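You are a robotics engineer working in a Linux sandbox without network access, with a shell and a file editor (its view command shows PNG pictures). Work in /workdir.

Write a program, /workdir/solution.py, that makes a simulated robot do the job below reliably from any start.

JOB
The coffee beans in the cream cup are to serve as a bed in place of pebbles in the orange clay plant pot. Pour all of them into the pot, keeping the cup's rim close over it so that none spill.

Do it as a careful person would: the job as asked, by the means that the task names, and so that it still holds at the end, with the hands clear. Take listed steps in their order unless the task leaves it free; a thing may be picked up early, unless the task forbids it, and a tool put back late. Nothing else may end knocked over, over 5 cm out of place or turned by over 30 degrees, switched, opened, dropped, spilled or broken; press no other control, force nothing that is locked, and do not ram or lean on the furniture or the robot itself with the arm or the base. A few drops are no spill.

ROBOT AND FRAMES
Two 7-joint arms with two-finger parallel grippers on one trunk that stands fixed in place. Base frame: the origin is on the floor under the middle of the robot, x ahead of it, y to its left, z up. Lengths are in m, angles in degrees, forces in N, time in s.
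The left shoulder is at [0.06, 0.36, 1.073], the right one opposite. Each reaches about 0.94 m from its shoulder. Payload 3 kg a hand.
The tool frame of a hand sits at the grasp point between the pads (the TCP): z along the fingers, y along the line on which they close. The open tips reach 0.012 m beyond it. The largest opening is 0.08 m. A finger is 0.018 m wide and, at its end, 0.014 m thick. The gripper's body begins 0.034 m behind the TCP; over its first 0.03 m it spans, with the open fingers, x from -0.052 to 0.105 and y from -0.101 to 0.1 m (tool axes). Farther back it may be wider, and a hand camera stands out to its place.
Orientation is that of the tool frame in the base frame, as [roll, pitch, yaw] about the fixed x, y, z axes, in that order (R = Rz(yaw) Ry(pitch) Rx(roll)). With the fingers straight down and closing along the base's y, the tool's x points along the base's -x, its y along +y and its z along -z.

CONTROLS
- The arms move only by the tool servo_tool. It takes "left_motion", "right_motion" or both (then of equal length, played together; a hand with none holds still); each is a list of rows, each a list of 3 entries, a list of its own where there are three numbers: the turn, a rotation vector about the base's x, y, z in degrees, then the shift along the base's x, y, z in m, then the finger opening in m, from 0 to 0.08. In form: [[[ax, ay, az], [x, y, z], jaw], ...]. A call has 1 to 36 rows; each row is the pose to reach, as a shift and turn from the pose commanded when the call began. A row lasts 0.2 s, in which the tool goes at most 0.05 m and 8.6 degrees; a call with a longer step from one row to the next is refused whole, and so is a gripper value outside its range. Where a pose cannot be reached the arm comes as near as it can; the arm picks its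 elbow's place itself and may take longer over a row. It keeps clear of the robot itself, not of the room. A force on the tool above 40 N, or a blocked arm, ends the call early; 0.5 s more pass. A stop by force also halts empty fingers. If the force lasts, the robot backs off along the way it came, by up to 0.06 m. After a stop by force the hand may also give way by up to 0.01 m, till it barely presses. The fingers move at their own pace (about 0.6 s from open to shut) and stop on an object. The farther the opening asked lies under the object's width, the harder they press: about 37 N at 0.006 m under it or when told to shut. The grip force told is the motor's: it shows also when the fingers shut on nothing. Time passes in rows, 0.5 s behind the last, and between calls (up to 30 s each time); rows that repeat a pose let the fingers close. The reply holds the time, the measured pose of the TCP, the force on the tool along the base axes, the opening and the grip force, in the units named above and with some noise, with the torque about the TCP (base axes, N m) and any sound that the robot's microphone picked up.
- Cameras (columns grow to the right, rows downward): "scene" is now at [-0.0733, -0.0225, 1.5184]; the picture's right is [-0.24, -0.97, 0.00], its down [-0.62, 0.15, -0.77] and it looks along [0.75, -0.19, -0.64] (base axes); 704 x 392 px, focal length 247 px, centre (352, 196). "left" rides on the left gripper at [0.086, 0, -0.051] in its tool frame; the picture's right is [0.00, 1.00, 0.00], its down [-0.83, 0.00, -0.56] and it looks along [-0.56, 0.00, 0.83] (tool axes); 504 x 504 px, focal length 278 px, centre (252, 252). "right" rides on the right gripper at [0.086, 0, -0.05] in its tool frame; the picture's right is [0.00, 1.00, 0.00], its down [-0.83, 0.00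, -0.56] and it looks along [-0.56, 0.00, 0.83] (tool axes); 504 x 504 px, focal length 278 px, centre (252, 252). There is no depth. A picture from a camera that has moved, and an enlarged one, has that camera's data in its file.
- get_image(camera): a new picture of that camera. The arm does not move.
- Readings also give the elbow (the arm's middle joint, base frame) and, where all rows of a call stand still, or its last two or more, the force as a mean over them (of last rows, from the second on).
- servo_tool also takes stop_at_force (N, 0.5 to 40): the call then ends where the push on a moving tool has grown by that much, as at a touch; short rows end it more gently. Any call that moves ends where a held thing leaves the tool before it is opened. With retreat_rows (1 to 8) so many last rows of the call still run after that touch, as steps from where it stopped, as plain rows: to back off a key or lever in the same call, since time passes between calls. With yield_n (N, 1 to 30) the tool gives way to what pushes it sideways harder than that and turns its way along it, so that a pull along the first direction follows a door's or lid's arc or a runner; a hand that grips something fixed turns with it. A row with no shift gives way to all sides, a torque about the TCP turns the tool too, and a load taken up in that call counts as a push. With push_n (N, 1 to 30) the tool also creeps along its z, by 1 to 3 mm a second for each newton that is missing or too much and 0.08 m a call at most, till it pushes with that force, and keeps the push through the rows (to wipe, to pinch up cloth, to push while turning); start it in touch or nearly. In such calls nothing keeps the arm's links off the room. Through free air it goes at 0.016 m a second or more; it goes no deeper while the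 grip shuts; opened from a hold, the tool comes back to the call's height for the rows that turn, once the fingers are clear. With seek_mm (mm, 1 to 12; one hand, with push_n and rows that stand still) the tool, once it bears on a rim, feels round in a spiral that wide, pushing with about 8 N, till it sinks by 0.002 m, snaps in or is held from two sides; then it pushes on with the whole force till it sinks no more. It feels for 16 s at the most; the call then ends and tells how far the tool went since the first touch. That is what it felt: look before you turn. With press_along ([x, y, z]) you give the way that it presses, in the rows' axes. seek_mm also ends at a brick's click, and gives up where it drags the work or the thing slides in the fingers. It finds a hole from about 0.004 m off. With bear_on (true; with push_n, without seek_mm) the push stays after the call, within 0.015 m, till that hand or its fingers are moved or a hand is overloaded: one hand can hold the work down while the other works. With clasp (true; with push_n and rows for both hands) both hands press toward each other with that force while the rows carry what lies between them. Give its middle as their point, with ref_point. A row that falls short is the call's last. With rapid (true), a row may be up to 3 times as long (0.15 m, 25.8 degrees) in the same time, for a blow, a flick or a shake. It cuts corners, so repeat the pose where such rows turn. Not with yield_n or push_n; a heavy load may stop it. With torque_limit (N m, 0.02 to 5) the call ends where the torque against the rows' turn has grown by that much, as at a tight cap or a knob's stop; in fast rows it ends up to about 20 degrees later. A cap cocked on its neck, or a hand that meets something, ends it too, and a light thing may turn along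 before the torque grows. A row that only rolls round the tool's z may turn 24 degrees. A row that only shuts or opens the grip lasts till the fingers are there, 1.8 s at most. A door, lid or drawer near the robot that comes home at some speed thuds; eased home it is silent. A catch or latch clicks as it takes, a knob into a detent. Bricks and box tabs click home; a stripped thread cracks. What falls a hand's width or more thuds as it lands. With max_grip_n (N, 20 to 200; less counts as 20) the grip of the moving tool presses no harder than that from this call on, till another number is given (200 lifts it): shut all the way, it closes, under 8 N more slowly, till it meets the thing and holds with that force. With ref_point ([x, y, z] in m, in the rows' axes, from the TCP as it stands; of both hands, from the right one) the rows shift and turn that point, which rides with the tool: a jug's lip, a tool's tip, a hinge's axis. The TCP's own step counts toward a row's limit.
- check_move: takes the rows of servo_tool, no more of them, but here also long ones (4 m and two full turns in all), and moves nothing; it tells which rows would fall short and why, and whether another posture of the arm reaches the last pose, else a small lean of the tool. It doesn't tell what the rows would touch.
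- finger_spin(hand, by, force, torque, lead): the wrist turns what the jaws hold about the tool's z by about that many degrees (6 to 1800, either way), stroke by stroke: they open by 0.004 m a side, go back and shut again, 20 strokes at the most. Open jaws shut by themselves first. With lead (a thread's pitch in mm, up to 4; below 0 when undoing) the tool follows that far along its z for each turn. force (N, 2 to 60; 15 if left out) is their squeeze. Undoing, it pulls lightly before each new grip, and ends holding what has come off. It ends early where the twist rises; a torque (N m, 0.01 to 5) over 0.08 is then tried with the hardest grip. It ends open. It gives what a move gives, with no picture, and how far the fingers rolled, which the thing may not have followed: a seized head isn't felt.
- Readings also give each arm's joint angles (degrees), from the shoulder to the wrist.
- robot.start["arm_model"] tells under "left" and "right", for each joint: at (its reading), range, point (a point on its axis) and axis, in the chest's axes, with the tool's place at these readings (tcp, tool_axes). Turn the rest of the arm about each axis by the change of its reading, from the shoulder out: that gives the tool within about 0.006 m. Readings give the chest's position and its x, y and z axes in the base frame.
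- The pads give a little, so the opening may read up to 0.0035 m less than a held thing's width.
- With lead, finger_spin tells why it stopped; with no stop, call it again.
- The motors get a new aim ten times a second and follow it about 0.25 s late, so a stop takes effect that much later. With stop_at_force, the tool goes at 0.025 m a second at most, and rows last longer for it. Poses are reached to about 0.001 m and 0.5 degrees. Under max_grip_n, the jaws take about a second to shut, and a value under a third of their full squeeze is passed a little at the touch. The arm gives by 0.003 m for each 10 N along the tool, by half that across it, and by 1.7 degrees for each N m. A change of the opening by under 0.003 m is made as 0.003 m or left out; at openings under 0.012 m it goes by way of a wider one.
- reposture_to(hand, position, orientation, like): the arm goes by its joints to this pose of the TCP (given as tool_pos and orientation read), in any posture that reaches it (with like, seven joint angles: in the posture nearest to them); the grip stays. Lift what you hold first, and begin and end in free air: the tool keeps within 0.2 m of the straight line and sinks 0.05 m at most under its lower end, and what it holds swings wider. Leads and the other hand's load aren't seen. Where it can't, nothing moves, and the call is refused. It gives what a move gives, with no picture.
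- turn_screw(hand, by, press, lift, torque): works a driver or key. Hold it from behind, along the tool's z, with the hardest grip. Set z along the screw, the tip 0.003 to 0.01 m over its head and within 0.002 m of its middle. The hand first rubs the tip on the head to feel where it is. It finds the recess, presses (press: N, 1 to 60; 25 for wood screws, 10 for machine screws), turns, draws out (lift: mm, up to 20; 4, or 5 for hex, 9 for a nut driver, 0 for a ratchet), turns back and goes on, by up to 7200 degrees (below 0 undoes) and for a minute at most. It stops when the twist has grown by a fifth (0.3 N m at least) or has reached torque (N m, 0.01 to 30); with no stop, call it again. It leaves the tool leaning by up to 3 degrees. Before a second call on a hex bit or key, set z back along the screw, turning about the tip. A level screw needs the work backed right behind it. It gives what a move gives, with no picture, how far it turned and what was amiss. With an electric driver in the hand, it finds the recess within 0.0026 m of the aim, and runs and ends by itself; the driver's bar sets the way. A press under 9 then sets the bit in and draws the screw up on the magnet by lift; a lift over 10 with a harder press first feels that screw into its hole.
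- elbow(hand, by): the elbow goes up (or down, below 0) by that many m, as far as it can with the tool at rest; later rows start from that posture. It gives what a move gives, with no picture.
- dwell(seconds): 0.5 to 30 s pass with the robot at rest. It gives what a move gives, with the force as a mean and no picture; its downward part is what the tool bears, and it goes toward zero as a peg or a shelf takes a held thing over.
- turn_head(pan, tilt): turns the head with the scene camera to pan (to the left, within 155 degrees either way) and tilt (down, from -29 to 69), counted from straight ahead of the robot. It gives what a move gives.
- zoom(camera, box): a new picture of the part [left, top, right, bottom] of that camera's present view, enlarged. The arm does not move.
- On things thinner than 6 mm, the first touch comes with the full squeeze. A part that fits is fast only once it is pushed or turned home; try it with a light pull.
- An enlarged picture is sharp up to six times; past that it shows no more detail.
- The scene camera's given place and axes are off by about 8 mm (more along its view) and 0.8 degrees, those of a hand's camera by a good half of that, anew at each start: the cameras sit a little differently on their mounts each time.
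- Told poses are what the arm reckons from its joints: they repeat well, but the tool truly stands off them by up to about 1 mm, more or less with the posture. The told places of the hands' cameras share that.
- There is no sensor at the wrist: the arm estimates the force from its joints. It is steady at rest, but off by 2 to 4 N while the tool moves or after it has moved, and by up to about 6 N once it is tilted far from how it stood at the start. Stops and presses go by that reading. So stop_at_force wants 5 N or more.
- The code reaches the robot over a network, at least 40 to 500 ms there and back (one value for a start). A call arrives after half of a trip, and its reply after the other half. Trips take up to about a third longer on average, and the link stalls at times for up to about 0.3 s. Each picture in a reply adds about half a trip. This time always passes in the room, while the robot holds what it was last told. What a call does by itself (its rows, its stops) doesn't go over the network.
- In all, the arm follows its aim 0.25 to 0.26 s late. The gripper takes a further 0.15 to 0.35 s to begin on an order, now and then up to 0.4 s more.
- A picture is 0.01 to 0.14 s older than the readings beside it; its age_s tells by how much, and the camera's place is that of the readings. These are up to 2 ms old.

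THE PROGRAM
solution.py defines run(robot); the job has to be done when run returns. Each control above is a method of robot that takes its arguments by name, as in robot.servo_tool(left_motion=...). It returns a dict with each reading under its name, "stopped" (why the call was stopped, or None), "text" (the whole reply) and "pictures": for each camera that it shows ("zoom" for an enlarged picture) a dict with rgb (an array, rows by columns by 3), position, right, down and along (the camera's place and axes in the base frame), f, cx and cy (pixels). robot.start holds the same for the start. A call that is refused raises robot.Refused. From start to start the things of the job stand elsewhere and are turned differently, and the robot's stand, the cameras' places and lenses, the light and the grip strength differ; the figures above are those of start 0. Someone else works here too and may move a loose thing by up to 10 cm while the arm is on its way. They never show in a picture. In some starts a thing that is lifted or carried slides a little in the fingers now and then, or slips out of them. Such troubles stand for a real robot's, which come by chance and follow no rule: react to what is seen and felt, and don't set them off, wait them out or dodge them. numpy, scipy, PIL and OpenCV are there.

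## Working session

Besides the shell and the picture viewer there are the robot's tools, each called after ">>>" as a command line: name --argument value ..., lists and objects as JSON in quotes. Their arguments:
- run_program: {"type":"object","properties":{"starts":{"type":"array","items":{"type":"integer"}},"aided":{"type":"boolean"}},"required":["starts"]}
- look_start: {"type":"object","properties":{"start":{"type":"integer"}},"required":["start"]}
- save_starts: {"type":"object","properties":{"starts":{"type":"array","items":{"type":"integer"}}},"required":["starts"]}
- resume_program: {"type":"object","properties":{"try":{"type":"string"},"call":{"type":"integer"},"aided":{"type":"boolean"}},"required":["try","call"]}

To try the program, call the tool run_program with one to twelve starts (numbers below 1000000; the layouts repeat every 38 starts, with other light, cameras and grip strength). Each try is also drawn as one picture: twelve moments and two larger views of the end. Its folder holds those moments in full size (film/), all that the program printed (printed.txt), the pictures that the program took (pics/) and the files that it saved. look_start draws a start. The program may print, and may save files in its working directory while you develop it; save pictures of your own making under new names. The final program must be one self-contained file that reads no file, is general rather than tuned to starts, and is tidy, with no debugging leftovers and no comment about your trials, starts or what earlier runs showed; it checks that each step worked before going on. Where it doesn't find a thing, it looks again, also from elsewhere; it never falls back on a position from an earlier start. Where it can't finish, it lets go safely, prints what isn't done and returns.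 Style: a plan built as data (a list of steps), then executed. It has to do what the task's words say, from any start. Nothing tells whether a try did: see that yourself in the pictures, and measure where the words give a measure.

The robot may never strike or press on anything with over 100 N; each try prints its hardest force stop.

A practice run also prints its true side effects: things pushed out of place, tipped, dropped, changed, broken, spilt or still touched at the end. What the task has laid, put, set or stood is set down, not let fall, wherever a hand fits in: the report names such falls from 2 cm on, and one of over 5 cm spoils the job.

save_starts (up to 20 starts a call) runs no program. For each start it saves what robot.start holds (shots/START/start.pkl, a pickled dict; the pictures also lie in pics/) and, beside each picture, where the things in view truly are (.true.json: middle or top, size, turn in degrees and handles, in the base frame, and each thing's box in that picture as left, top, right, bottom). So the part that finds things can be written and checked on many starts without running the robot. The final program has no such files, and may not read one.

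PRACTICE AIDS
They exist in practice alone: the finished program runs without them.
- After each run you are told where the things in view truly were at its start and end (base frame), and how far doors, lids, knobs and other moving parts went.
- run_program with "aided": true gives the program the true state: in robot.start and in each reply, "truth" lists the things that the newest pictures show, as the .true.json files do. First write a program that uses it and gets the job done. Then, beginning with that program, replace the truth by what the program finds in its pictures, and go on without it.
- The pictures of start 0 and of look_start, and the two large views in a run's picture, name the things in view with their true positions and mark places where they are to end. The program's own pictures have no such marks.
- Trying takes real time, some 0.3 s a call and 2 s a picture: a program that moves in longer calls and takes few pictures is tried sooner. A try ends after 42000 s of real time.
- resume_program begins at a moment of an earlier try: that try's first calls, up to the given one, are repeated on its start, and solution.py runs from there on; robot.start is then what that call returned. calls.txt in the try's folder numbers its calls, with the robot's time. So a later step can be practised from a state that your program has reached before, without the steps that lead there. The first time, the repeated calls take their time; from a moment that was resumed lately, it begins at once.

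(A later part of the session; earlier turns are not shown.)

View /workdir/v/a.png

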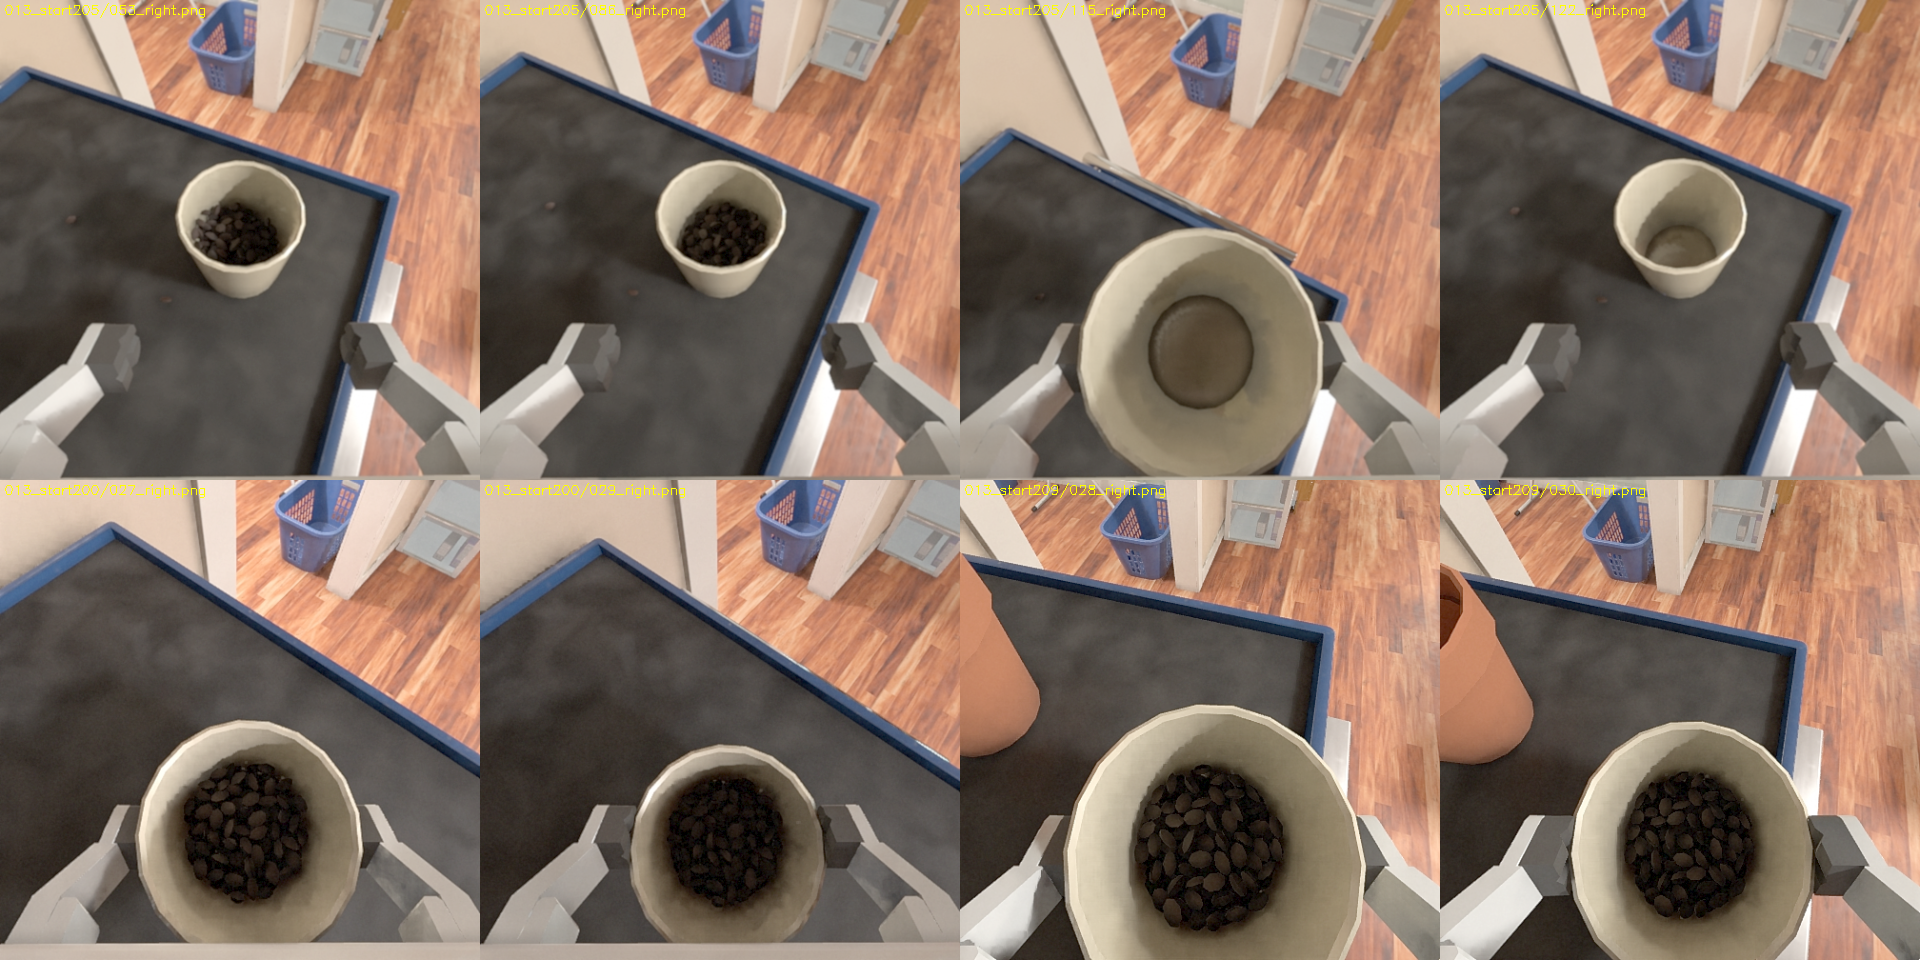

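View /workdir/runs/013_start205/film.png

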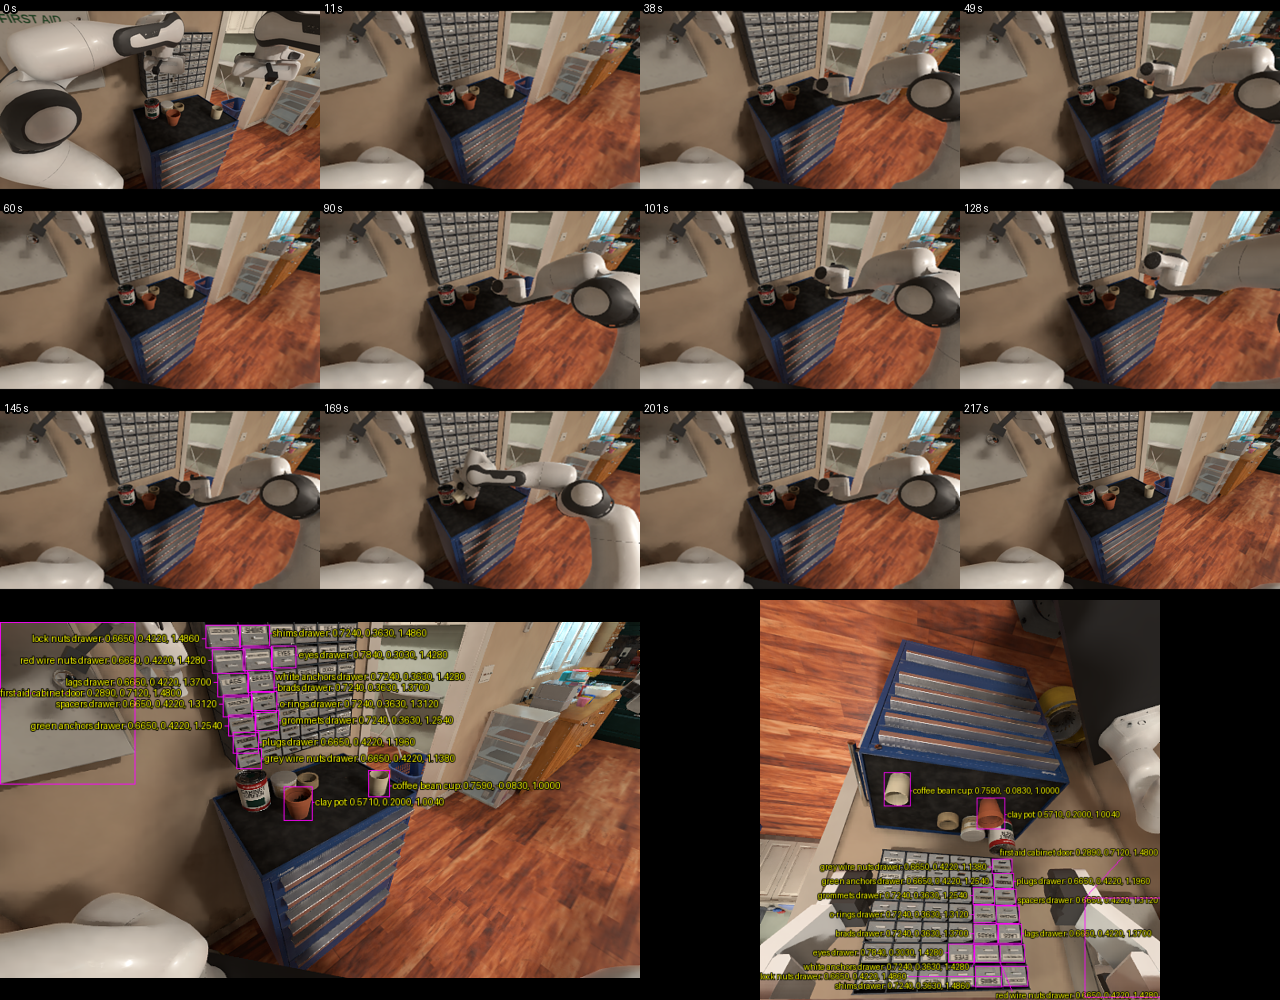

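>>> run_program --starts '[212,213,214,215,216,217,218,219,220,221,222,223]'

```text
start 212: the program ran to its end; ended at 104 s after 52 calls; force stops 0; side effects: none; picture: runs/014_start212/film.png
truly, at the start (base frame, m): coffee bean cup middle [0.88, -0.056, 1.0], turned -119.0 degrees; clay pot middle [0.399, 0.161, 1.004], turned 74.0 degrees; red wire nuts drawer middle [0.63, 0.387, 1.428], slid to 0.0 (shut 0.0, open 0.11); lags drawer middle [0.63, 0.387, 1.37], slid to 0.0 (shut 0.0, open 0.11); spacers drawer middle [0.63, 0.387, 1.312], slid to 0.0 (shut 0.0, open 0.11); brads drawer middle [0.689, 0.327, 1.37], slid to 0.0 (shut 0.0, open 0.11); o-rings drawer middle [0.689, 0.327, 1.312], slid to 0.0 (shut 0.0, open 0.11); wall anchor middle [0.626, 0.382, 1.247], turned -46.0 degrees; green anchors drawer middle [0.63, 0.387, 1.254], slid to 0.0 (shut 0.0, open 0.11); grommets drawer middle [0.689, 0.327, 1.254], slid to -0.0 (shut 0.0, open 0.11); cotters drawer middle [0.748, 0.268, 1.37], slid to 0.0 (shut 0.0, open 0.11); wood plug middle [0.612, 0.378, 1.189], turned -43.0 degrees; plugs drawer middle [0.63, 0.387, 1.196], slid to 0.0 (shut 0.0, open 0.11); yellow wire nuts drawer middle [0.748, 0.268, 1.312], slid to 0.0 (shut 0.0, open 0.11); wing nuts drawer middle [0.689, 0.327, 1.196], slid to 0.0 (shut 0.0, open 0.11); clips drawer middle [0.748, 0.268, 1.254], slid to 0.0 (shut 0.0, open 0.11)
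truly, at the end (base frame, m): coffee bean cup middle [0.883, -0.057, 1.0], turned -124.0 degrees; clay pot middle [0.399, 0.161, 1.004], turned 74.0 degrees; red wire nuts drawer middle [0.63, 0.387, 1.428], slid to 0.0 (shut 0.0, open 0.11); lock nuts drawer middle [0.63, 0.387, 1.486], slid to 0.0 (shut 0.0, open 0.11); lags drawer middle [0.63, 0.387, 1.37], slid to 0.0 (shut 0.0, open 0.11); spacers drawer middle [0.63, 0.387, 1.312], slid to 0.0 (shut 0.0, open 0.11); green anchors drawer middle [0.63, 0.387, 1.254], slid to 0.0 (shut 0.0, open 0.11); white anchors drawer middle [0.689, 0.327, 1.428], slid to 0.0 (shut 0.0, open 0.11); shims drawer middle [0.689, 0.327, 1.486], slid to 0.0 (shut 0.0, open 0.11); brads drawer middle [0.689, 0.327, 1.37], slid to 0.0 (shut 0.0, open 0.11); o-rings drawer middle [0.689, 0.327, 1.312], slid to 0.0 (shut 0.0, open 0.11); first aid cabinet door middle [0.253, 0.677, 1.48], turned to 0.0 degrees (shut 0.0, open 105.0); plugs drawer middle [0.63, 0.387, 1.196], slid to 0.0 (shut 0.0, open 0.11); grommets drawer middle [0.689, 0.327, 1.254], slid to -0.0 (shut 0.0, open 0.11); eyes drawer middle [0.748, 0.268, 1.428], slid to 0.0 (shut 0.0, open 0.11); blue anchors drawer middle [0.748, 0.268, 1.486], slid to 0.0 (shut 0.0, open 0.11)
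truly, parts that move: red wire nuts drawer slides from 0 (shut) to 110 (open) mm: 0 at the start, 0 to 0 on the way, 0 at the end; lags drawer slides from 0 (shut) to 110 (open) mm: 0 at the start, 0 to 0 on the way, 0 at the end; spacers drawer slides from 0 (shut) to 110 (open) mm: 0 at the start, 0 to 0 on the way, 0 at the end; brads drawer slides from 0 (shut) to 110 (open) mm: 0 at the start, 0 to 0 on the way, 0 at the end; o-rings drawer slides from 0 (shut) to 110 (open) mm: 0 at the start, 0 to 0 on the way, 0 at the end; green anchors drawer slides from 0 (shut) to 110 (open) mm: 0 at the start, 0 to 0 on the way, 0 at the end; grommets drawer slides from 0 (shut) to 110 (open) mm: -0 at the start, -0 to -0 on the way, -0 at the end; cotters drawer slides from 0 (shut) to 110 (open) mm: 0 at the start, 0 to 0 on the way, 0 at the end
Done: the cup is emptied into the pot and stands in its place.

start 213: the program ran to its end; ended at 111 s after 52 calls; force stops 0; side effects: none; picture: runs/014_start213/film.png
truly, at the start (base frame, m): coffee bean cup middle [0.778, -0.117, 1.0], turned 157.0 degrees; clay pot middle [0.658, 0.048, 1.004], turned 49.0 degrees; lags drawer middle [0.665, 0.422, 1.37], slid to 0.0 (shut 0.0, open 0.11); spacers drawer middle [0.665, 0.422, 1.312], slid to 0.0 (shut 0.0, open 0.11); red wire nuts drawer middle [0.665, 0.422, 1.428], slid to 0.0 (shut 0.0, open 0.11); o-rings drawer middle [0.724, 0.363, 1.312], slid to 0.0 (shut 0.0, open 0.11); green anchors drawer middle [0.665, 0.422, 1.254], slid to 0.0 (shut 0.0, open 0.11); lock nuts drawer middle [0.665, 0.422, 1.486], slid to 0.0 (shut 0.0, open 0.11); grommets drawer middle [0.724, 0.363, 1.254], slid to -0.0 (shut 0.0, open 0.11); plugs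 drawer middle [0.665, 0.422, 1.196], slid to 0.0 (shut 0.0, open 0.11); yellow wire nuts drawer middle [0.784, 0.303, 1.312], slid to 0.0 (shut 0.0, open 0.11); wall anchor middle [0.686, 0.445, 1.247], turned -42.0 degrees; wing nuts drawer middle [0.724, 0.363, 1.196], slid to 0.0 (shut 0.0, open 0.11); clips drawer middle [0.784, 0.303, 1.254], slid to 0.0 (shut 0.0, open 0.11); blue anchors drawer middle [0.784, 0.303, 1.486], slid to 0.0 (shut 0.0, open 0.11); grey wire nuts drawer middle [0.665, 0.422, 1.138], slid to -0.0 (shut 0.0, open 0.11)
truly, at the end (base frame, m): coffee bean cup middle [0.778, -0.117, 1.0], turned 157.0 degrees; clay pot middle [0.658, 0.048, 1.004], turned 49.0 degrees; red wire nuts drawer middle [0.665, 0.422, 1.428], slid to 0.0 (shut 0.0, open 0.11); lock nuts drawer middle [0.665, 0.422, 1.486], slid to 0.0 (shut 0.0, open 0.11); lags drawer middle [0.665, 0.422, 1.37], slid to 0.0 (shut 0.0, open 0.11); spacers drawer middle [0.665, 0.422, 1.312], slid to 0.0 (shut 0.0, open 0.11); first aid cabinet door middle [0.289, 0.712, 1.48], turned to 0.0 degrees (shut 0.0, open 105.0); green anchors drawer middle [0.665, 0.422, 1.254], slid to 0.0 (shut 0.0, open 0.11); white anchors drawer middle [0.724, 0.363, 1.428], slid to 0.0 (shut 0.0, open 0.11); shims drawer middle [0.724, 0.363, 1.486], slid to 0.0 (shut 0.0, open 0.11); brads drawer middle [0.724, 0.363, 1.37], slid to 0.0 (shut 0.0, open 0.11); o-rings drawer middle [0.724, 0.363, 1.312], slid to 0.0 (shut 0.0, open 0.11); plugs drawer middle [0.665, 0.422, 1.196], slid to 0.0 (shut 0.0, open 0.11); grommets drawer middle [0.724, 0.363, 1.254], slid to -0.0 (shut 0.0, open 0.11); grey wire nuts drawer middle [0.665, 0.422, 1.138], slid to -0.0 (shut 0.0, open 0.11); eyes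 drawer middle [0.784, 0.303, 1.428], slid to 0.0 (shut 0.0, open 0.11)
truly, parts that move: lags drawer slides from 0 (shut) to 110 (open) mm: 0 at the start, 0 to 0 on the way, 0 at the end; spacers drawer slides from 0 (shut) to 110 (open) mm: 0 at the start, 0 to 0 on the way, 0 at the end; red wire nuts drawer slides from 0 (shut) to 110 (open) mm: 0 at the start, 0 to 0 on the way, 0 at the end; o-rings drawer slides from 0 (shut) to 110 (open) mm: 0 at the start, 0 to 0 on the way, 0 at the end; green anchors drawer slides from 0 (shut) to 110 (open) mm: 0 at the start, 0 to 0 on the way, 0 at the end; lock nuts drawer slides from 0 (shut) to 110 (open) mm: 0 at the start, 0 to 0 on the way, 0 at the end; grommets drawer slides from 0 (shut) to 110 (open) mm: -0 at the start, -0 to -0 on the way, -0 at the end; plugs drawer slides from 0 (shut) to 110 (open) mm: 0 at the start, 0 to 0 on the way, 0 at the end
Done: the cup is emptied into the pot and stands in its place.

start 214: the program ran to its end; ended at 104 s after 51 calls; force stops 0; side effects: none; picture: runs/014_start214/film.png
truly, at the start (base frame, m): coffee bean cup middle [0.755, -0.146, 1.0], turned 67.0 degrees; clay pot middle [0.46, 0.15, 1.004], turned -135.0 degrees; red wire nuts drawer middle [0.63, 0.387, 1.428], slid to 0.0 (shut 0.0, open 0.11); lags drawer middle [0.63, 0.387, 1.37], slid to 0.0 (shut 0.0, open 0.11); lock nuts drawer middle [0.63, 0.387, 1.486], slid to 0.0 (shut 0.0, open 0.11); brads drawer middle [0.689, 0.327, 1.37], slid to 0.0 (shut 0.0, open 0.11); spacers drawer middle [0.63, 0.387, 1.312], slid to 0.0 (shut 0.0, open 0.11); o-rings drawer middle [0.689, 0.327, 1.312], slid to 0.0 (shut 0.0, open 0.11); green anchors drawer middle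 [0.63, 0.387, 1.254], slid to 0.0 (shut 0.0, open 0.11); cotters drawer middle [0.748, 0.268, 1.37], slid to 0.0 (shut 0.0, open 0.11); grommets drawer middle [0.689, 0.327, 1.254], slid to -0.0 (shut 0.0, open 0.11); yellow wire nuts drawer middle [0.748, 0.268, 1.312], slid to 0.0 (shut 0.0, open 0.11); plugs drawer middle [0.63, 0.387, 1.196], slid to 0.0 (shut 0.0, open 0.11); clips drawer middle [0.748, 0.268, 1.254], slid to 0.0 (shut 0.0, open 0.11); wing nuts drawer middle [0.689, 0.327, 1.196], slid to 0.0 (shut 0.0, open 0.11); rivets drawer middle [0.808, 0.208, 1.37], slid to 0.0 (shut 0.0, open 0.11)
truly, at the end (base frame, m): coffee bean cup middle [0.754, -0.146, 1.0], turned 62.0 degrees; clay pot middle [0.46, 0.15, 1.004], turned -135.0 degrees; red wire nuts drawer middle [0.63, 0.387, 1.428], slid to 0.0 (shut 0.0, open 0.11); lock nuts drawer middle [0.63, 0.387, 1.486], slid to 0.0 (shut 0.0, open 0.11); lags drawer middle [0.63, 0.387, 1.37], slid to 0.0 (shut 0.0, open 0.11); spacers drawer middle [0.63, 0.387, 1.312], slid to 0.0 (shut 0.0, open 0.11); green anchors drawer middle [0.63, 0.387, 1.254], slid to 0.0 (shut 0.0, open 0.11); white anchors drawer middle [0.689, 0.327, 1.428], slid to 0.0 (shut 0.0, open 0.11); shims drawer middle [0.689, 0.327, 1.486], slid to 0.0 (shut 0.0, open 0.11); brads drawer middle [0.689, 0.327, 1.37], slid to 0.0 (shut 0.0, open 0.11); o-rings drawer middle [0.689, 0.327, 1.312], slid to 0.0 (shut 0.0, open 0.11); first aid cabinet door middle [0.253, 0.677, 1.48], turned to 0.0 degrees (shut 0.0, open 105.0); plugs drawer middle [0.63, 0.387, 1.196], slid to 0.0 (shut 0.0, open 0.11); grommets drawer middle [0.689, 0.327, 1.254], slid to -0.0 (shut 0.0, open 0.11); eyes drawer middle [0.748, 0.268, 1.428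], slid to 0.0 (shut 0.0, open 0.11); blue anchors drawer middle [0.748, 0.268, 1.486], slid to 0.0 (shut 0.0, open 0.11)
truly, parts that move: red wire nuts drawer slides from 0 (shut) to 110 (open) mm: 0 at the start, 0 to 0 on the way, 0 at the end; lags drawer slides from 0 (shut) to 110 (open) mm: 0 at the start, 0 to 0 on the way, 0 at the end; lock nuts drawer slides from 0 (shut) to 110 (open) mm: 0 at the start, 0 to 0 on the way, 0 at the end; brads drawer slides from 0 (shut) to 110 (open) mm: 0 at the start, 0 to 0 on the way, 0 at the end; spacers drawer slides from 0 (shut) to 110 (open) mm: 0 at the start, 0 to 0 on the way, 0 at the end; o-rings drawer slides from 0 (shut) to 110 (open) mm: 0 at the start, 0 to 0 on the way, 0 at the end; green anchors drawer slides from 0 (shut) to 110 (open) mm: 0 at the start, 0 to 0 on the way, 0 at the end; cotters drawer slides from 0 (shut) to 110 (open) mm: 0 at the start, 0 to 0 on the way, 0 at the end
Done: the cup is emptied into the pot and stands in its place.

start 215: the program ran to its end; ended at 109 s after 52 calls; force stops 0; side effects: none; picture: runs/014_start215/film.png
truly, at the start (base frame, m): coffee bean cup middle [0.713, -0.032, 1.0], turned -147.0 degrees; clay pot middle [0.49, 0.05, 1.004], turned 155.0 degrees; red wire nuts drawer middle [0.594, 0.422, 1.428], slid to 0.0 (shut 0.0, open 0.11); lock nuts drawer middle [0.594, 0.422, 1.486], slid to 0.0 (shut 0.0, open 0.11); lags drawer middle [0.594, 0.422, 1.37], slid to 0.0 (shut 0.0, open 0.11); white anchors drawer middle [0.654, 0.363, 1.428], slid to 0.0 (shut 0.0, open 0.11); brads drawer middle [0.654, 0.363, 1.37], slid to 0.0 (shut 0.0, open 0.11); spacers drawer middle [0.594, 0.422, 1.312], slid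 to 0.0 (shut 0.0, open 0.11); o-rings drawer middle [0.654, 0.363, 1.312], slid to 0.0 (shut 0.0, open 0.11); eyes drawer middle [0.713, 0.303, 1.428], slid to 0.0 (shut 0.0, open 0.11); cotters drawer middle [0.713, 0.303, 1.37], slid to 0.0 (shut 0.0, open 0.11); grommet middle [0.644, 0.346, 1.245], turned -42.0 degrees; wall anchor middle [0.591, 0.417, 1.247], turned -46.0 degrees; green anchors drawer middle [0.594, 0.422, 1.254], slid to 0.0 (shut 0.0, open 0.11); grommets drawer middle [0.654, 0.363, 1.254], slid to -0.0 (shut 0.0, open 0.11); yellow wire nuts drawer middle [0.713, 0.303, 1.312], slid to 0.0 (shut 0.0, open 0.11)
truly, at the end (base frame, m): coffee bean cup middle [0.712, -0.033, 1.0], turned -147.0 degrees; clay pot middle [0.49, 0.05, 1.004], turned 155.0 degrees; red wire nuts drawer middle [0.594, 0.422, 1.428], slid to 0.0 (shut 0.0, open 0.11); lock nuts drawer middle [0.594, 0.422, 1.486], slid to 0.0 (shut 0.0, open 0.11); lags drawer middle [0.594, 0.422, 1.37], slid to 0.0 (shut 0.0, open 0.11); spacers drawer middle [0.594, 0.422, 1.312], slid to 0.0 (shut 0.0, open 0.11); white anchors drawer middle [0.654, 0.363, 1.428], slid to 0.0 (shut 0.0, open 0.11); green anchors drawer middle [0.594, 0.422, 1.254], slid to 0.0 (shut 0.0, open 0.11); shims drawer middle [0.654, 0.363, 1.486], slid to 0.0 (shut 0.0, open 0.11); brads drawer middle [0.654, 0.363, 1.37], slid to 0.0 (shut 0.0, open 0.11); o-rings drawer middle [0.654, 0.363, 1.312], slid to 0.0 (shut 0.0, open 0.11); plugs drawer middle [0.594, 0.422, 1.196], slid to 0.0 (shut 0.0, open 0.11); grommets drawer middle [0.654, 0.363, 1.254], slid to -0.0 (shut 0.0, open 0.11); first aid cabinet door middle [0.218, 0.712, 1.48], turned to 0.0 degrees (shut 0.0, open 105.0); eyes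 drawer middle [0.713, 0.303, 1.428], slid to 0.0 (shut 0.0, open 0.11); blue anchors drawer middle [0.713, 0.303, 1.486], slid to 0.0 (shut 0.0, open 0.11)
truly, parts that move: red wire nuts drawer slides from 0 (shut) to 110 (open) mm: 0 at the start, 0 to 0 on the way, 0 at the end; lock nuts drawer slides from 0 (shut) to 110 (open) mm: 0 at the start, 0 to 0 on the way, 0 at the end; lags drawer slides from 0 (shut) to 110 (open) mm: 0 at the start, 0 to 0 on the way, 0 at the end; white anchors drawer slides from 0 (shut) to 110 (open) mm: 0 at the start, 0 to 0 on the way, 0 at the end; brads drawer slides from 0 (shut) to 110 (open) mm: 0 at the start, 0 to 0 on the way, 0 at the end; spacers drawer slides from 0 (shut) to 110 (open) mm: 0 at the start, 0 to 0 on the way, 0 at the end; o-rings drawer slides from 0 (shut) to 110 (open) mm: 0 at the start, 0 to 0 on the way, 0 at the end; eyes drawer slides from 0 (shut) to 110 (open) mm: 0 at the start, 0 to 0 on the way, 0 at the end
Done: the cup is emptied into the pot and stands in its place.

start 216: the program ran to its end; ended at 93 s after 50 calls; force stops 0; side effects: none; picture: runs/014_start216/film.png
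truly, at the start (base frame, m): coffee bean cup middle [0.685, -0.088, 1.0], turned 132.0 degrees; clay pot middle [0.409, 0.205, 1.004], turned 48.0 degrees; red wire nuts drawer middle [0.594, 0.422, 1.428], slid to 0.0 (shut 0.0, open 0.11); lags drawer middle [0.594, 0.422, 1.37], slid to 0.0 (shut 0.0, open 0.11); spacers drawer middle [0.594, 0.422, 1.312], slid to 0.0 (shut 0.0, open 0.11); brads drawer middle [0.654, 0.362, 1.37], slid to 0.0 (shut 0.0, open 0.11); o-rings drawer middle [0.654, 0.362, 1.312], slid to 0.0 (shut 0.0, open 0.11); wall anchor middle [0.591, 0.417, 1.247], turned -46.0 degrees; green anchors drawer middle [0.594, 0.422, 1.254], slid to 0.0 (shut 0.0, open 0.11); grommet middle [0.644, 0.346, 1.245], turned -42.0 degrees; cotters drawer middle [0.713, 0.303, 1.37], slid to 0.0 (shut 0.0, open 0.11); grommets drawer middle [0.654, 0.362, 1.254], slid to -0.0 (shut 0.0, open 0.11); yellow wire nuts drawer middle [0.713, 0.303, 1.312], slid to 0.0 (shut 0.0, open 0.11); plugs drawer middle [0.594, 0.422, 1.196], slid to 0.0 (shut 0.0, open 0.11); wing nuts drawer middle [0.654, 0.362, 1.196], slid to 0.0 (shut 0.0, open 0.11); clips drawer middle [0.713, 0.303, 1.254], slid to 0.0 (shut 0.0, open 0.11)
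truly, at the end (base frame, m): coffee bean cup middle [0.686, -0.088, 1.0], turned 133.0 degrees; clay pot middle [0.409, 0.205, 1.004], turned 48.0 degrees; red wire nuts drawer middle [0.594, 0.422, 1.428], slid to 0.0 (shut 0.0, open 0.11); lock nuts drawer middle [0.594, 0.422, 1.486], slid to 0.0 (shut 0.0, open 0.11); lags drawer middle [0.594, 0.422, 1.37], slid to 0.0 (shut 0.0, open 0.11); spacers drawer middle [0.594, 0.422, 1.312], slid to 0.0 (shut 0.0, open 0.11); white anchors drawer middle [0.654, 0.362, 1.428], slid to 0.0 (shut 0.0, open 0.11); green anchors drawer middle [0.594, 0.422, 1.254], slid to 0.0 (shut 0.0, open 0.11); shims drawer middle [0.654, 0.362, 1.486], slid to 0.0 (shut 0.0, open 0.11); brads drawer middle [0.654, 0.362, 1.37], slid to 0.0 (shut 0.0, open 0.11); o-rings drawer middle [0.654, 0.362, 1.312], slid to 0.0 (shut 0.0, open 0.11); plugs drawer middle [0.594, 0.422, 1.196], slid to 0.0 (shut 0.0, open 0.11); grommets drawer middle [0.654, 0.362, 1.254], slid to -0.0 (shut 0.0, open 0.11); first aid cabinet door middle [0.218, 0.712, 1.48], turned to 0.0 degrees (shut 0.0, open 105.0); eyes drawer middle [0.713, 0.303, 1.428], slid to 0.0 (shut 0.0, open 0.11); blue anchors drawer middle [0.713, 0.303, 1.486], slid to 0.0 (shut 0.0, open 0.11)
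truly, parts that move: red wire nuts drawer slides from 0 (shut) to 110 (open) mm: 0 at the start, 0 to 0 on the way, 0 at the end; lags drawer slides from 0 (shut) to 110 (open) mm: 0 at the start, 0 to 0 on the way, 0 at the end; spacers drawer slides from 0 (shut) to 110 (open) mm: 0 at the start, 0 to 0 on the way, 0 at the end; brads drawer slides from 0 (shut) to 110 (open) mm: 0 at the start, 0 to 0 on the way, 0 at the end; o-rings drawer slides from 0 (shut) to 110 (open) mm: 0 at the start, 0 to 0 on the way, 0 at the end; green anchors drawer slides from 0 (shut) to 110 (open) mm: 0 at the start, 0 to 0 on the way, 0 at the end; cotters drawer slides from 0 (shut) to 110 (open) mm: 0 at the start, 0 to 0 on the way, 0 at the end; grommets drawer slides from 0 (shut) to 110 (open) mm: -0 at the start, -0 to -0 on the way, -0 at the end
Done: the cup is emptied into the pot and stands in its place.

start 217: the program ran to its end; ended at 295 s after 112 calls; force stops 0; side effects: none; picture: runs/014_start217/film.png
truly, at the start (base frame, m): coffee bean cup middle [0.622, 0.049, 1.0], turned -45.0 degrees; clay pot middle [0.863, 0.057, 1.004], turned 82.0 degrees; red wire nuts drawer middle [0.665, 0.422, 1.428], slid to 0.0 (shut 0.0, open 0.11); lags drawer middle [0.665, 0.422, 1.37], slid to 0.0 (shut 0.0, open 0.11); spacers drawer middle [0.665, 0.422, 1.312], slid to 0.0 (shut 0.0, open 0.11); brads drawer middle [0.724, 0.362, 1.37], slid to 0.0 (shut 0.0, open 0.11); o-rings drawer middle [0.724, 0.362, 1.312], slid to 0.0 (shut 0.0, open 0.11); green anchors drawer middle [0.665, 0.422, 1.254], slid to 0.0 (shut 0.0, open 0.11); grommet middle [0.715, 0.346, 1.245], turned -42.0 degrees; grommets drawer middle [0.724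, 0.362, 1.254], slid to -0.0 (shut 0.0, open 0.11); eyes drawer middle [0.784, 0.303, 1.428], slid to 0.0 (shut 0.0, open 0.11); cotters drawer middle [0.784, 0.303, 1.37], slid to 0.0 (shut 0.0, open 0.11); blue anchors drawer middle [0.784, 0.303, 1.486], slid to 0.0 (shut 0.0, open 0.11); plugs drawer middle [0.665, 0.422, 1.196], slid to 0.0 (shut 0.0, open 0.11); yellow wire nuts drawer middle [0.784, 0.303, 1.312], slid to 0.0 (shut 0.0, open 0.11); wing nuts drawer middle [0.724, 0.362, 1.196], slid to 0.0 (shut 0.0, open 0.11)
truly, at the end (base frame, m): coffee bean cup middle [0.627, 0.047, 1.0], turned -38.0 degrees; clay pot middle [0.863, 0.057, 1.004], turned 82.0 degrees; red wire nuts drawer middle [0.665, 0.422, 1.428], slid to 0.0 (shut 0.0, open 0.11); lock nuts drawer middle [0.665, 0.422, 1.486], slid to 0.0 (shut 0.0, open 0.11); lags drawer middle [0.665, 0.422, 1.37], slid to 0.0 (shut 0.0, open 0.11); spacers drawer middle [0.665, 0.422, 1.312], slid to 0.0 (shut 0.0, open 0.11); first aid cabinet door middle [0.289, 0.712, 1.48], turned to 0.0 degrees (shut 0.0, open 105.0); green anchors drawer middle [0.665, 0.422, 1.254], slid to 0.0 (shut 0.0, open 0.11); white anchors drawer middle [0.724, 0.362, 1.428], slid to 0.0 (shut 0.0, open 0.11); shims drawer middle [0.724, 0.362, 1.486], slid to 0.0 (shut 0.0, open 0.11); brads drawer middle [0.724, 0.362, 1.37], slid to 0.0 (shut 0.0, open 0.11); o-rings drawer middle [0.724, 0.362, 1.312], slid to 0.0 (shut 0.0, open 0.11); plugs drawer middle [0.665, 0.422, 1.196], slid to 0.0 (shut 0.0, open 0.11); grommets drawer middle [0.724, 0.362, 1.254], slid to -0.0 (shut 0.0, open 0.11); grey wire nuts drawer middle [0.665, 0.422, 1.138], slid to -0.0 (shut 0.0, open 0.11); eyes drawer middle [0.784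, 0.303, 1.428], slid to 0.0 (shut 0.0, open 0.11)
truly, parts that move: red wire nuts drawer slides from 0 (shut) to 110 (open) mm: 0 at the start, 0 to 0 on the way, 0 at the end; lags drawer slides from 0 (shut) to 110 (open) mm: 0 at the start, 0 to 0 on the way, 0 at the end; spacers drawer slides from 0 (shut) to 110 (open) mm: 0 at the start, 0 to 0 on the way, 0 at the end; brads drawer slides from 0 (shut) to 110 (open) mm: 0 at the start, 0 to 0 on the way, 0 at the end; o-rings drawer slides from 0 (shut) to 110 (open) mm: 0 at the start, 0 to 0 on the way, 0 at the end; green anchors drawer slides from 0 (shut) to 110 (open) mm: 0 at the start, 0 to 0 on the way, 0 at the end; grommets drawer slides from 0 (shut) to 110 (open) mm: -0 at the start, -0 to -0 on the way, -0 at the end; eyes drawer slides from 0 (shut) to 110 (open) mm: 0 at the start, 0 to 0 on the way, 0 at the end
Could not lift the cup: stopped in row 6 (left hand): the held thing left the tool; the commanded pose is now the measured one.
Could not lift the cup: stopped in row 4 (right hand): the held thing left the tool; the commanded pose is now the measured one.
The cup fell with beans in it; some may lie on the chest.
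Done: the cup is emptied into the pot and stands in its place.

start 218: the program ran to its end; ended at 92 s after 52 calls; force stops 0; side effects: none; picture: runs/014_start218/film.png
truly, at the start (base frame, m): coffee bean cup middle [0.824, -0.105, 1.0], turned 26.0 degrees; clay pot middle [0.633, 0.086, 1.004], turned -5.0 degrees; spacers drawer middle [0.7, 0.457, 1.312], slid to 0.0 (shut 0.0, open 0.11); lags drawer middle [0.7, 0.457, 1.37], slid to 0.0 (shut 0.0, open 0.11); o-rings drawer middle [0.76, 0.398, 1.312], slid to 0.0 (shut 0.0, open 0.11); green anchors drawer middle [0.7, 0.457, 1.254], slid to 0.0 (shut 0.0, open 0.11); red wire nuts drawer middle [0.7, 0.457, 1.428], slid to 0.0 (shut 0.0, open 0.11); grommets drawer middle [0.76, 0.398, 1.254], slid to -0.0 (shut 0.0, open 0.11); yellow wire nuts drawer middle [0.819, 0.338, 1.312], slid to 0.0 (shut 0.0, open 0.11); plugs drawer middle [0.7, 0.457, 1.196], slid to 0.0 (shut 0.0, open 0.11); wing nuts drawer middle [0.76, 0.398, 1.196], slid to 0.0 (shut 0.0, open 0.11); clips drawer middle [0.819, 0.338, 1.254], slid to 0.0 (shut 0.0, open 0.11); bumpers drawer middle [0.819, 0.338, 1.196], slid to -0.0 (shut 0.0, open 0.11); wire nut middle [0.695, 0.455, 1.139], turned -49.0 degrees; grey wire nuts drawer middle [0.7, 0.457, 1.138], slid to -0.0 (shut 0.0, open 0.11); toggles drawer middle [0.76, 0.398, 1.138], slid to 0.0 (shut 0.0, open 0.11)
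truly, at the end (base frame, m): coffee bean cup middle [0.824, -0.106, 1.0], turned 25.0 degrees; clay pot middle [0.633, 0.086, 1.004], turned -5.0 degrees; red wire nuts drawer middle [0.7, 0.457, 1.428], slid to 0.0 (shut 0.0, open 0.11); lock nuts drawer middle [0.7, 0.457, 1.486], slid to 0.0 (shut 0.0, open 0.11); lags drawer middle [0.7, 0.457, 1.37], slid to 0.0 (shut 0.0, open 0.11); first aid cabinet door middle [0.324, 0.748, 1.48], turned to 0.0 degrees (shut 0.0, open 105.0); spacers drawer middle [0.7, 0.457, 1.312], slid to 0.0 (shut 0.0, open 0.11); green anchors drawer middle [0.7, 0.457, 1.254], slid to 0.0 (shut 0.0, open 0.11); white anchors drawer middle [0.76, 0.398, 1.428], slid to 0.0 (shut 0.0, open 0.11); shims drawer middle [0.76, 0.398, 1.486], slid to 0.0 (shut 0.0, open 0.11); brads drawer middle [0.76, 0.398, 1.37], slid to 0.0 (shut 0.0, open 0.11); o-rings drawer middle [0.76, 0.398, 1.312], slid to 0.0 (shut 0.0, open 0.11); plugs drawer middle [0.7, 0.457, 1.196], slid to 0.0 (shut 0.0, open 0.11)
truly, parts that move: spacers drawer slides from 0 (shut) to 110 (open) mm: 0 at the start, 0 to 0 on the way, 0 at the end; lags drawer slides from 0 (shut) to 110 (open) mm: 0 at the start, 0 to 0 on the way, 0 at the end; o-rings drawer slides from 0 (shut) to 110 (open) mm: 0 at the start, 0 to 0 on the way, 0 at the end; green anchors drawer slides from 0 (shut) to 110 (open) mm: 0 at the start, 0 to 0 on the way, 0 at the end; red wire nuts drawer slides from 0 (shut) to 110 (open) mm: 0 at the start, 0 to 0 on the way, 0 at the end; grommets drawer slides from 0 (shut) to 110 (open) mm: -0 at the start, -0 to -0 on the way, -0 at the end; yellow wire nuts drawer slides from 0 (shut) to 110 (open) mm: 0 at the start, 0 to 0 on the way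, 0 at the end; plugs drawer slides from 0 (shut) to 110 (open) mm: 0 at the start, 0 to 0 on the way, 0 at the end
Done: the cup is emptied into the pot and stands in its place.

start 219: the program ran to its end; ended at 103 s after 52 calls; force stops 0; side effects: none; picture: runs/014_start219/film.png
truly, at the start (base frame, m): coffee bean cup middle [0.809, -0.086, 1.0], turned 86.0 degrees; clay pot middle [0.563, -0.007, 1.004], turned 93.0 degrees; spacers drawer middle [0.63, 0.387, 1.312], slid to 0.0 (shut 0.0, open 0.11); lags drawer middle [0.63, 0.387, 1.37], slid to 0.0 (shut 0.0, open 0.11); o-rings drawer middle [0.689, 0.327, 1.312], slid to 0.0 (shut 0.0, open 0.11); green anchors drawer middle [0.63, 0.387, 1.254], slid to 0.0 (shut 0.0, open 0.11); grommets drawer middle [0.689, 0.327, 1.254], slid to -0.0 (shut 0.0, open 0.11); red wire nuts drawer middle [0.63, 0.387, 1.428], slid to 0.0 (shut 0.0, open 0.11); plugs drawer middle [0.63, 0.387, 1.196], slid to 0.0 (shut 0.0, open 0.11); wing nuts drawer middle [0.689, 0.327, 1.196], slid to 0.0 (shut 0.0, open 0.11); clips drawer middle [0.748, 0.268, 1.254], slid to 0.0 (shut 0.0, open 0.11); wire nut middle [0.624, 0.384, 1.139], turned -49.0 degrees; grey wire nuts drawer middle [0.63, 0.387, 1.138], slid to -0.0 (shut 0.0, open 0.11); toggles drawer middle [0.689, 0.327, 1.138], slid to 0.0 (shut 0.0, open 0.11); bumpers drawer middle [0.748, 0.268, 1.196], slid to -0.0 (shut 0.0, open 0.11); cabinet green can middle [0.551, 0.323, 1.022], turned -64.0 degrees
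truly, at the end (base frame, m): coffee bean cup middle [0.807, -0.086, 1.0], turned 89.0 degrees; clay pot middle [0.563, -0.007, 1.004], turned 93.0 degrees; red wire nuts drawer middle [0.63, 0.387, 1.428], slid to 0.0 (shut 0.0, open 0.11); lock nuts drawer middle [0.63, 0.387, 1.486], slid to 0.0 (shut 0.0, open 0.11); lags drawer middle [0.63, 0.387, 1.37], slid to 0.0 (shut 0.0, open 0.11); spacers drawer middle [0.63, 0.387, 1.312], slid to 0.0 (shut 0.0, open 0.11); green anchors drawer middle [0.63, 0.387, 1.254], slid to 0.0 (shut 0.0, open 0.11); white anchors drawer middle [0.689, 0.327, 1.428], slid to 0.0 (shut 0.0, open 0.11); shims drawer middle [0.689, 0.327, 1.486], slid to 0.0 (shut 0.0, open 0.11); brads drawer middle [0.689, 0.327, 1.37], slid to 0.0 (shut 0.0, open 0.11); o-rings drawer middle [0.689, 0.327, 1.312], slid to 0.0 (shut 0.0, open 0.11); first aid cabinet door middle [0.253, 0.677, 1.48], turned to 0.0 degrees (shut 0.0, open 105.0); plugs drawer middle [0.63, 0.387, 1.196], slid to 0.0 (shut 0.0, open 0.11); grommets drawer middle [0.689, 0.327, 1.254], slid to -0.0 (shut 0.0, open 0.11); eyes drawer middle [0.748, 0.268, 1.428], slid to 0.0 (shut 0.0, open 0.11); blue anchors drawer middle [0.748, 0.268, 1.486], slid to 0.0 (shut 0.0, open 0.11)
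truly, parts that move: spacers drawer slides from 0 (shut) to 110 (open) mm: 0 at the start, 0 to 0 on the way, 0 at the end; lags drawer slides from 0 (shut) to 110 (open) mm: 0 at the start, 0 to 0 on the way, 0 at the end; o-rings drawer slides from 0 (shut) to 110 (open) mm: 0 at the start, 0 to 0 on the way, 0 at the end; green anchors drawer slides from 0 (shut) to 110 (open) mm: 0 at the start, 0 to 0 on the way, 0 at the end; grommets drawer slides from 0 (shut) to 110 (open) mm: -0 at the start, -0 to -0 on the way, -0 at the end; red wire nuts drawer slides from 0 (shut) to 110 (open) mm: 0 at the start, 0 to 0 on the way, 0 at the end; plugs drawer slides from 0 (shut) to 110 (open) mm: 0 at the start, 0 to 0 on the way, 0 at the end; wing nuts drawer slides from 0 (shut) to 110 (open) mm: 0 at the start, 0 to 0 on the way, 0 at the end
Done: the cup is emptied into the pot and stands in its place.

start 220: the program ran to its end; ended at 94 s after 51 calls; force stops 0; side effects: none; picture: runs/014_start220/film.png
truly, at the start (base frame, m): coffee bean cup middle [0.783, -0.115, 1.0], turned -91.0 degrees; clay pot middle [0.626, 0.047, 1.004], turned -128.0 degrees; spacers drawer middle [0.665, 0.422, 1.312], slid to 0.0 (shut 0.0, open 0.11); lags drawer middle [0.665, 0.422, 1.37], slid to 0.0 (shut 0.0, open 0.11); green anchors drawer middle [0.665, 0.422, 1.254], slid to 0.0 (shut 0.0, open 0.11); grommets drawer middle [0.724, 0.362, 1.254], slid to -0.0 (shut 0.0, open 0.11); red wire nuts drawer middle [0.665, 0.422, 1.428], slid to 0.0 (shut 0.0, open 0.11); white anchors drawer middle [0.724, 0.362, 1.428], slid to 0.0 (shut 0.0, open 0.11); plugs drawer middle [0.665, 0.422, 1.196], slid to 0.0 (shut 0.0, open 0.11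); wing nuts drawer middle [0.724, 0.362, 1.196], slid to 0.0 (shut 0.0, open 0.11); clips drawer middle [0.784, 0.303, 1.254], slid to 0.0 (shut 0.0, open 0.11); cabinet green can middle [0.61, 0.294, 1.022], turned -64.0 degrees; bumpers drawer middle [0.784, 0.303, 1.196], slid to -0.0 (shut 0.0, open 0.11); wire nut middle [0.66, 0.419, 1.139], turned -49.0 degrees; grey wire nuts drawer middle [0.665, 0.422, 1.138], slid to -0.0 (shut 0.0, open 0.11); toggles drawer middle [0.724, 0.362, 1.138], slid to 0.0 (shut 0.0, open 0.11)
truly, at the end (base frame, m): coffee bean cup middle [0.782, -0.115, 1.0], turned -91.0 degrees; clay pot middle [0.626, 0.047, 1.004], turned -128.0 degrees; red wire nuts drawer middle [0.665, 0.422, 1.428], slid to 0.0 (shut 0.0, open 0.11); lock nuts drawer middle [0.665, 0.422, 1.486], slid to 0.0 (shut 0.0, open 0.11); lags drawer middle [0.665, 0.422, 1.37], slid to 0.0 (shut 0.0, open 0.11); spacers drawer middle [0.665, 0.422, 1.312], slid to 0.0 (shut 0.0, open 0.11); first aid cabinet door middle [0.289, 0.712, 1.48], turned to 0.0 degrees (shut 0.0, open 105.0); green anchors drawer middle [0.665, 0.422, 1.254], slid to 0.0 (shut 0.0, open 0.11); white anchors drawer middle [0.724, 0.362, 1.428], slid to 0.0 (shut 0.0, open 0.11); shims drawer middle [0.724, 0.362, 1.486], slid to 0.0 (shut 0.0, open 0.11); brads drawer middle [0.724, 0.362, 1.37], slid to 0.0 (shut 0.0, open 0.11); o-rings drawer middle [0.724, 0.362, 1.312], slid to 0.0 (shut 0.0, open 0.11); plugs drawer middle [0.665, 0.422, 1.196], slid to 0.0 (shut 0.0, open 0.11); grommets drawer middle [0.724, 0.362, 1.254], slid to -0.0 (shut 0.0, open 0.11); grey wire nuts drawer middle [0.665, 0.422, 1.138], slid to -0.0 (shut 0.0, open 0.11); eyes drawer middle [0.784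, 0.303, 1.428], slid to 0.0 (shut 0.0, open 0.11)
truly, parts that move: spacers drawer slides from 0 (shut) to 110 (open) mm: 0 at the start, 0 to 0 on the way, 0 at the end; lags drawer slides from 0 (shut) to 110 (open) mm: 0 at the start, 0 to 0 on the way, 0 at the end; green anchors drawer slides from 0 (shut) to 110 (open) mm: 0 at the start, 0 to 0 on the way, 0 at the end; grommets drawer slides from 0 (shut) to 110 (open) mm: -0 at the start, -0 to -0 on the way, -0 at the end; red wire nuts drawer slides from 0 (shut) to 110 (open) mm: 0 at the start, 0 to 0 on the way, 0 at the end; white anchors drawer slides from 0 (shut) to 110 (open) mm: 0 at the start, 0 to 0 on the way, 0 at the end; plugs drawer slides from 0 (shut) to 110 (open) mm: 0 at the start, 0 to 0 on the way, 0 at the end; wing nuts drawer slides from 0 (shut) to 110 (open) mm: 0 at the start, 0 to 0 on the way, 0 at the end
Done: the cup is emptied into the pot and stands in its place.

start 221: the program ran to its end; ended at 110 s after 51 calls; force stops 0; side effects: none; picture: runs/014_start221/film.png
truly, at the start (base frame, m): coffee bean cup middle [0.578, -0.152, 1.0], turned -126.0 degrees; clay pot middle [0.523, 0.188, 1.004], turned 170.0 degrees; o-rings drawer middle [0.718, 0.194, 1.312], slid to 0.0 (shut 0.0, open 0.11); yellow wire nuts drawer middle [0.718, 0.11, 1.312], slid to 0.0 (shut 0.0, open 0.11); cotters drawer middle [0.718, 0.11, 1.37], slid to 0.0 (shut 0.0, open 0.11); grommets drawer middle [0.718, 0.194, 1.254], slid to -0.0 (shut 0.0, open 0.11); spacers drawer middle [0.718, 0.278, 1.312], slid to 0.0 (shut 0.0, open 0.11); clips drawer middle [0.718, 0.11, 1.254], slid to 0.0 (shut 0.0, open 0.11); green anchors drawer middle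 [0.718, 0.278, 1.254], slid to 0.0 (shut 0.0, open 0.11); wing nuts drawer middle [0.718, 0.194, 1.196], slid to 0.0 (shut 0.0, open 0.11); catches drawer middle [0.718, 0.026, 1.312], slid to 0.0 (shut 0.0, open 0.11); bumpers drawer middle [0.718, 0.11, 1.196], slid to -0.0 (shut 0.0, open 0.11); door bumper middle [0.713, 0.107, 1.189], turned -92.0 degrees; rivets drawer middle [0.718, 0.026, 1.37], slid to 0.0 (shut 0.0, open 0.11); plugs drawer middle [0.718, 0.278, 1.196], slid to 0.0 (shut 0.0, open 0.11); short bolts drawer middle [0.718, 0.026, 1.254], slid to 0.0 (shut 0.0, open 0.11)
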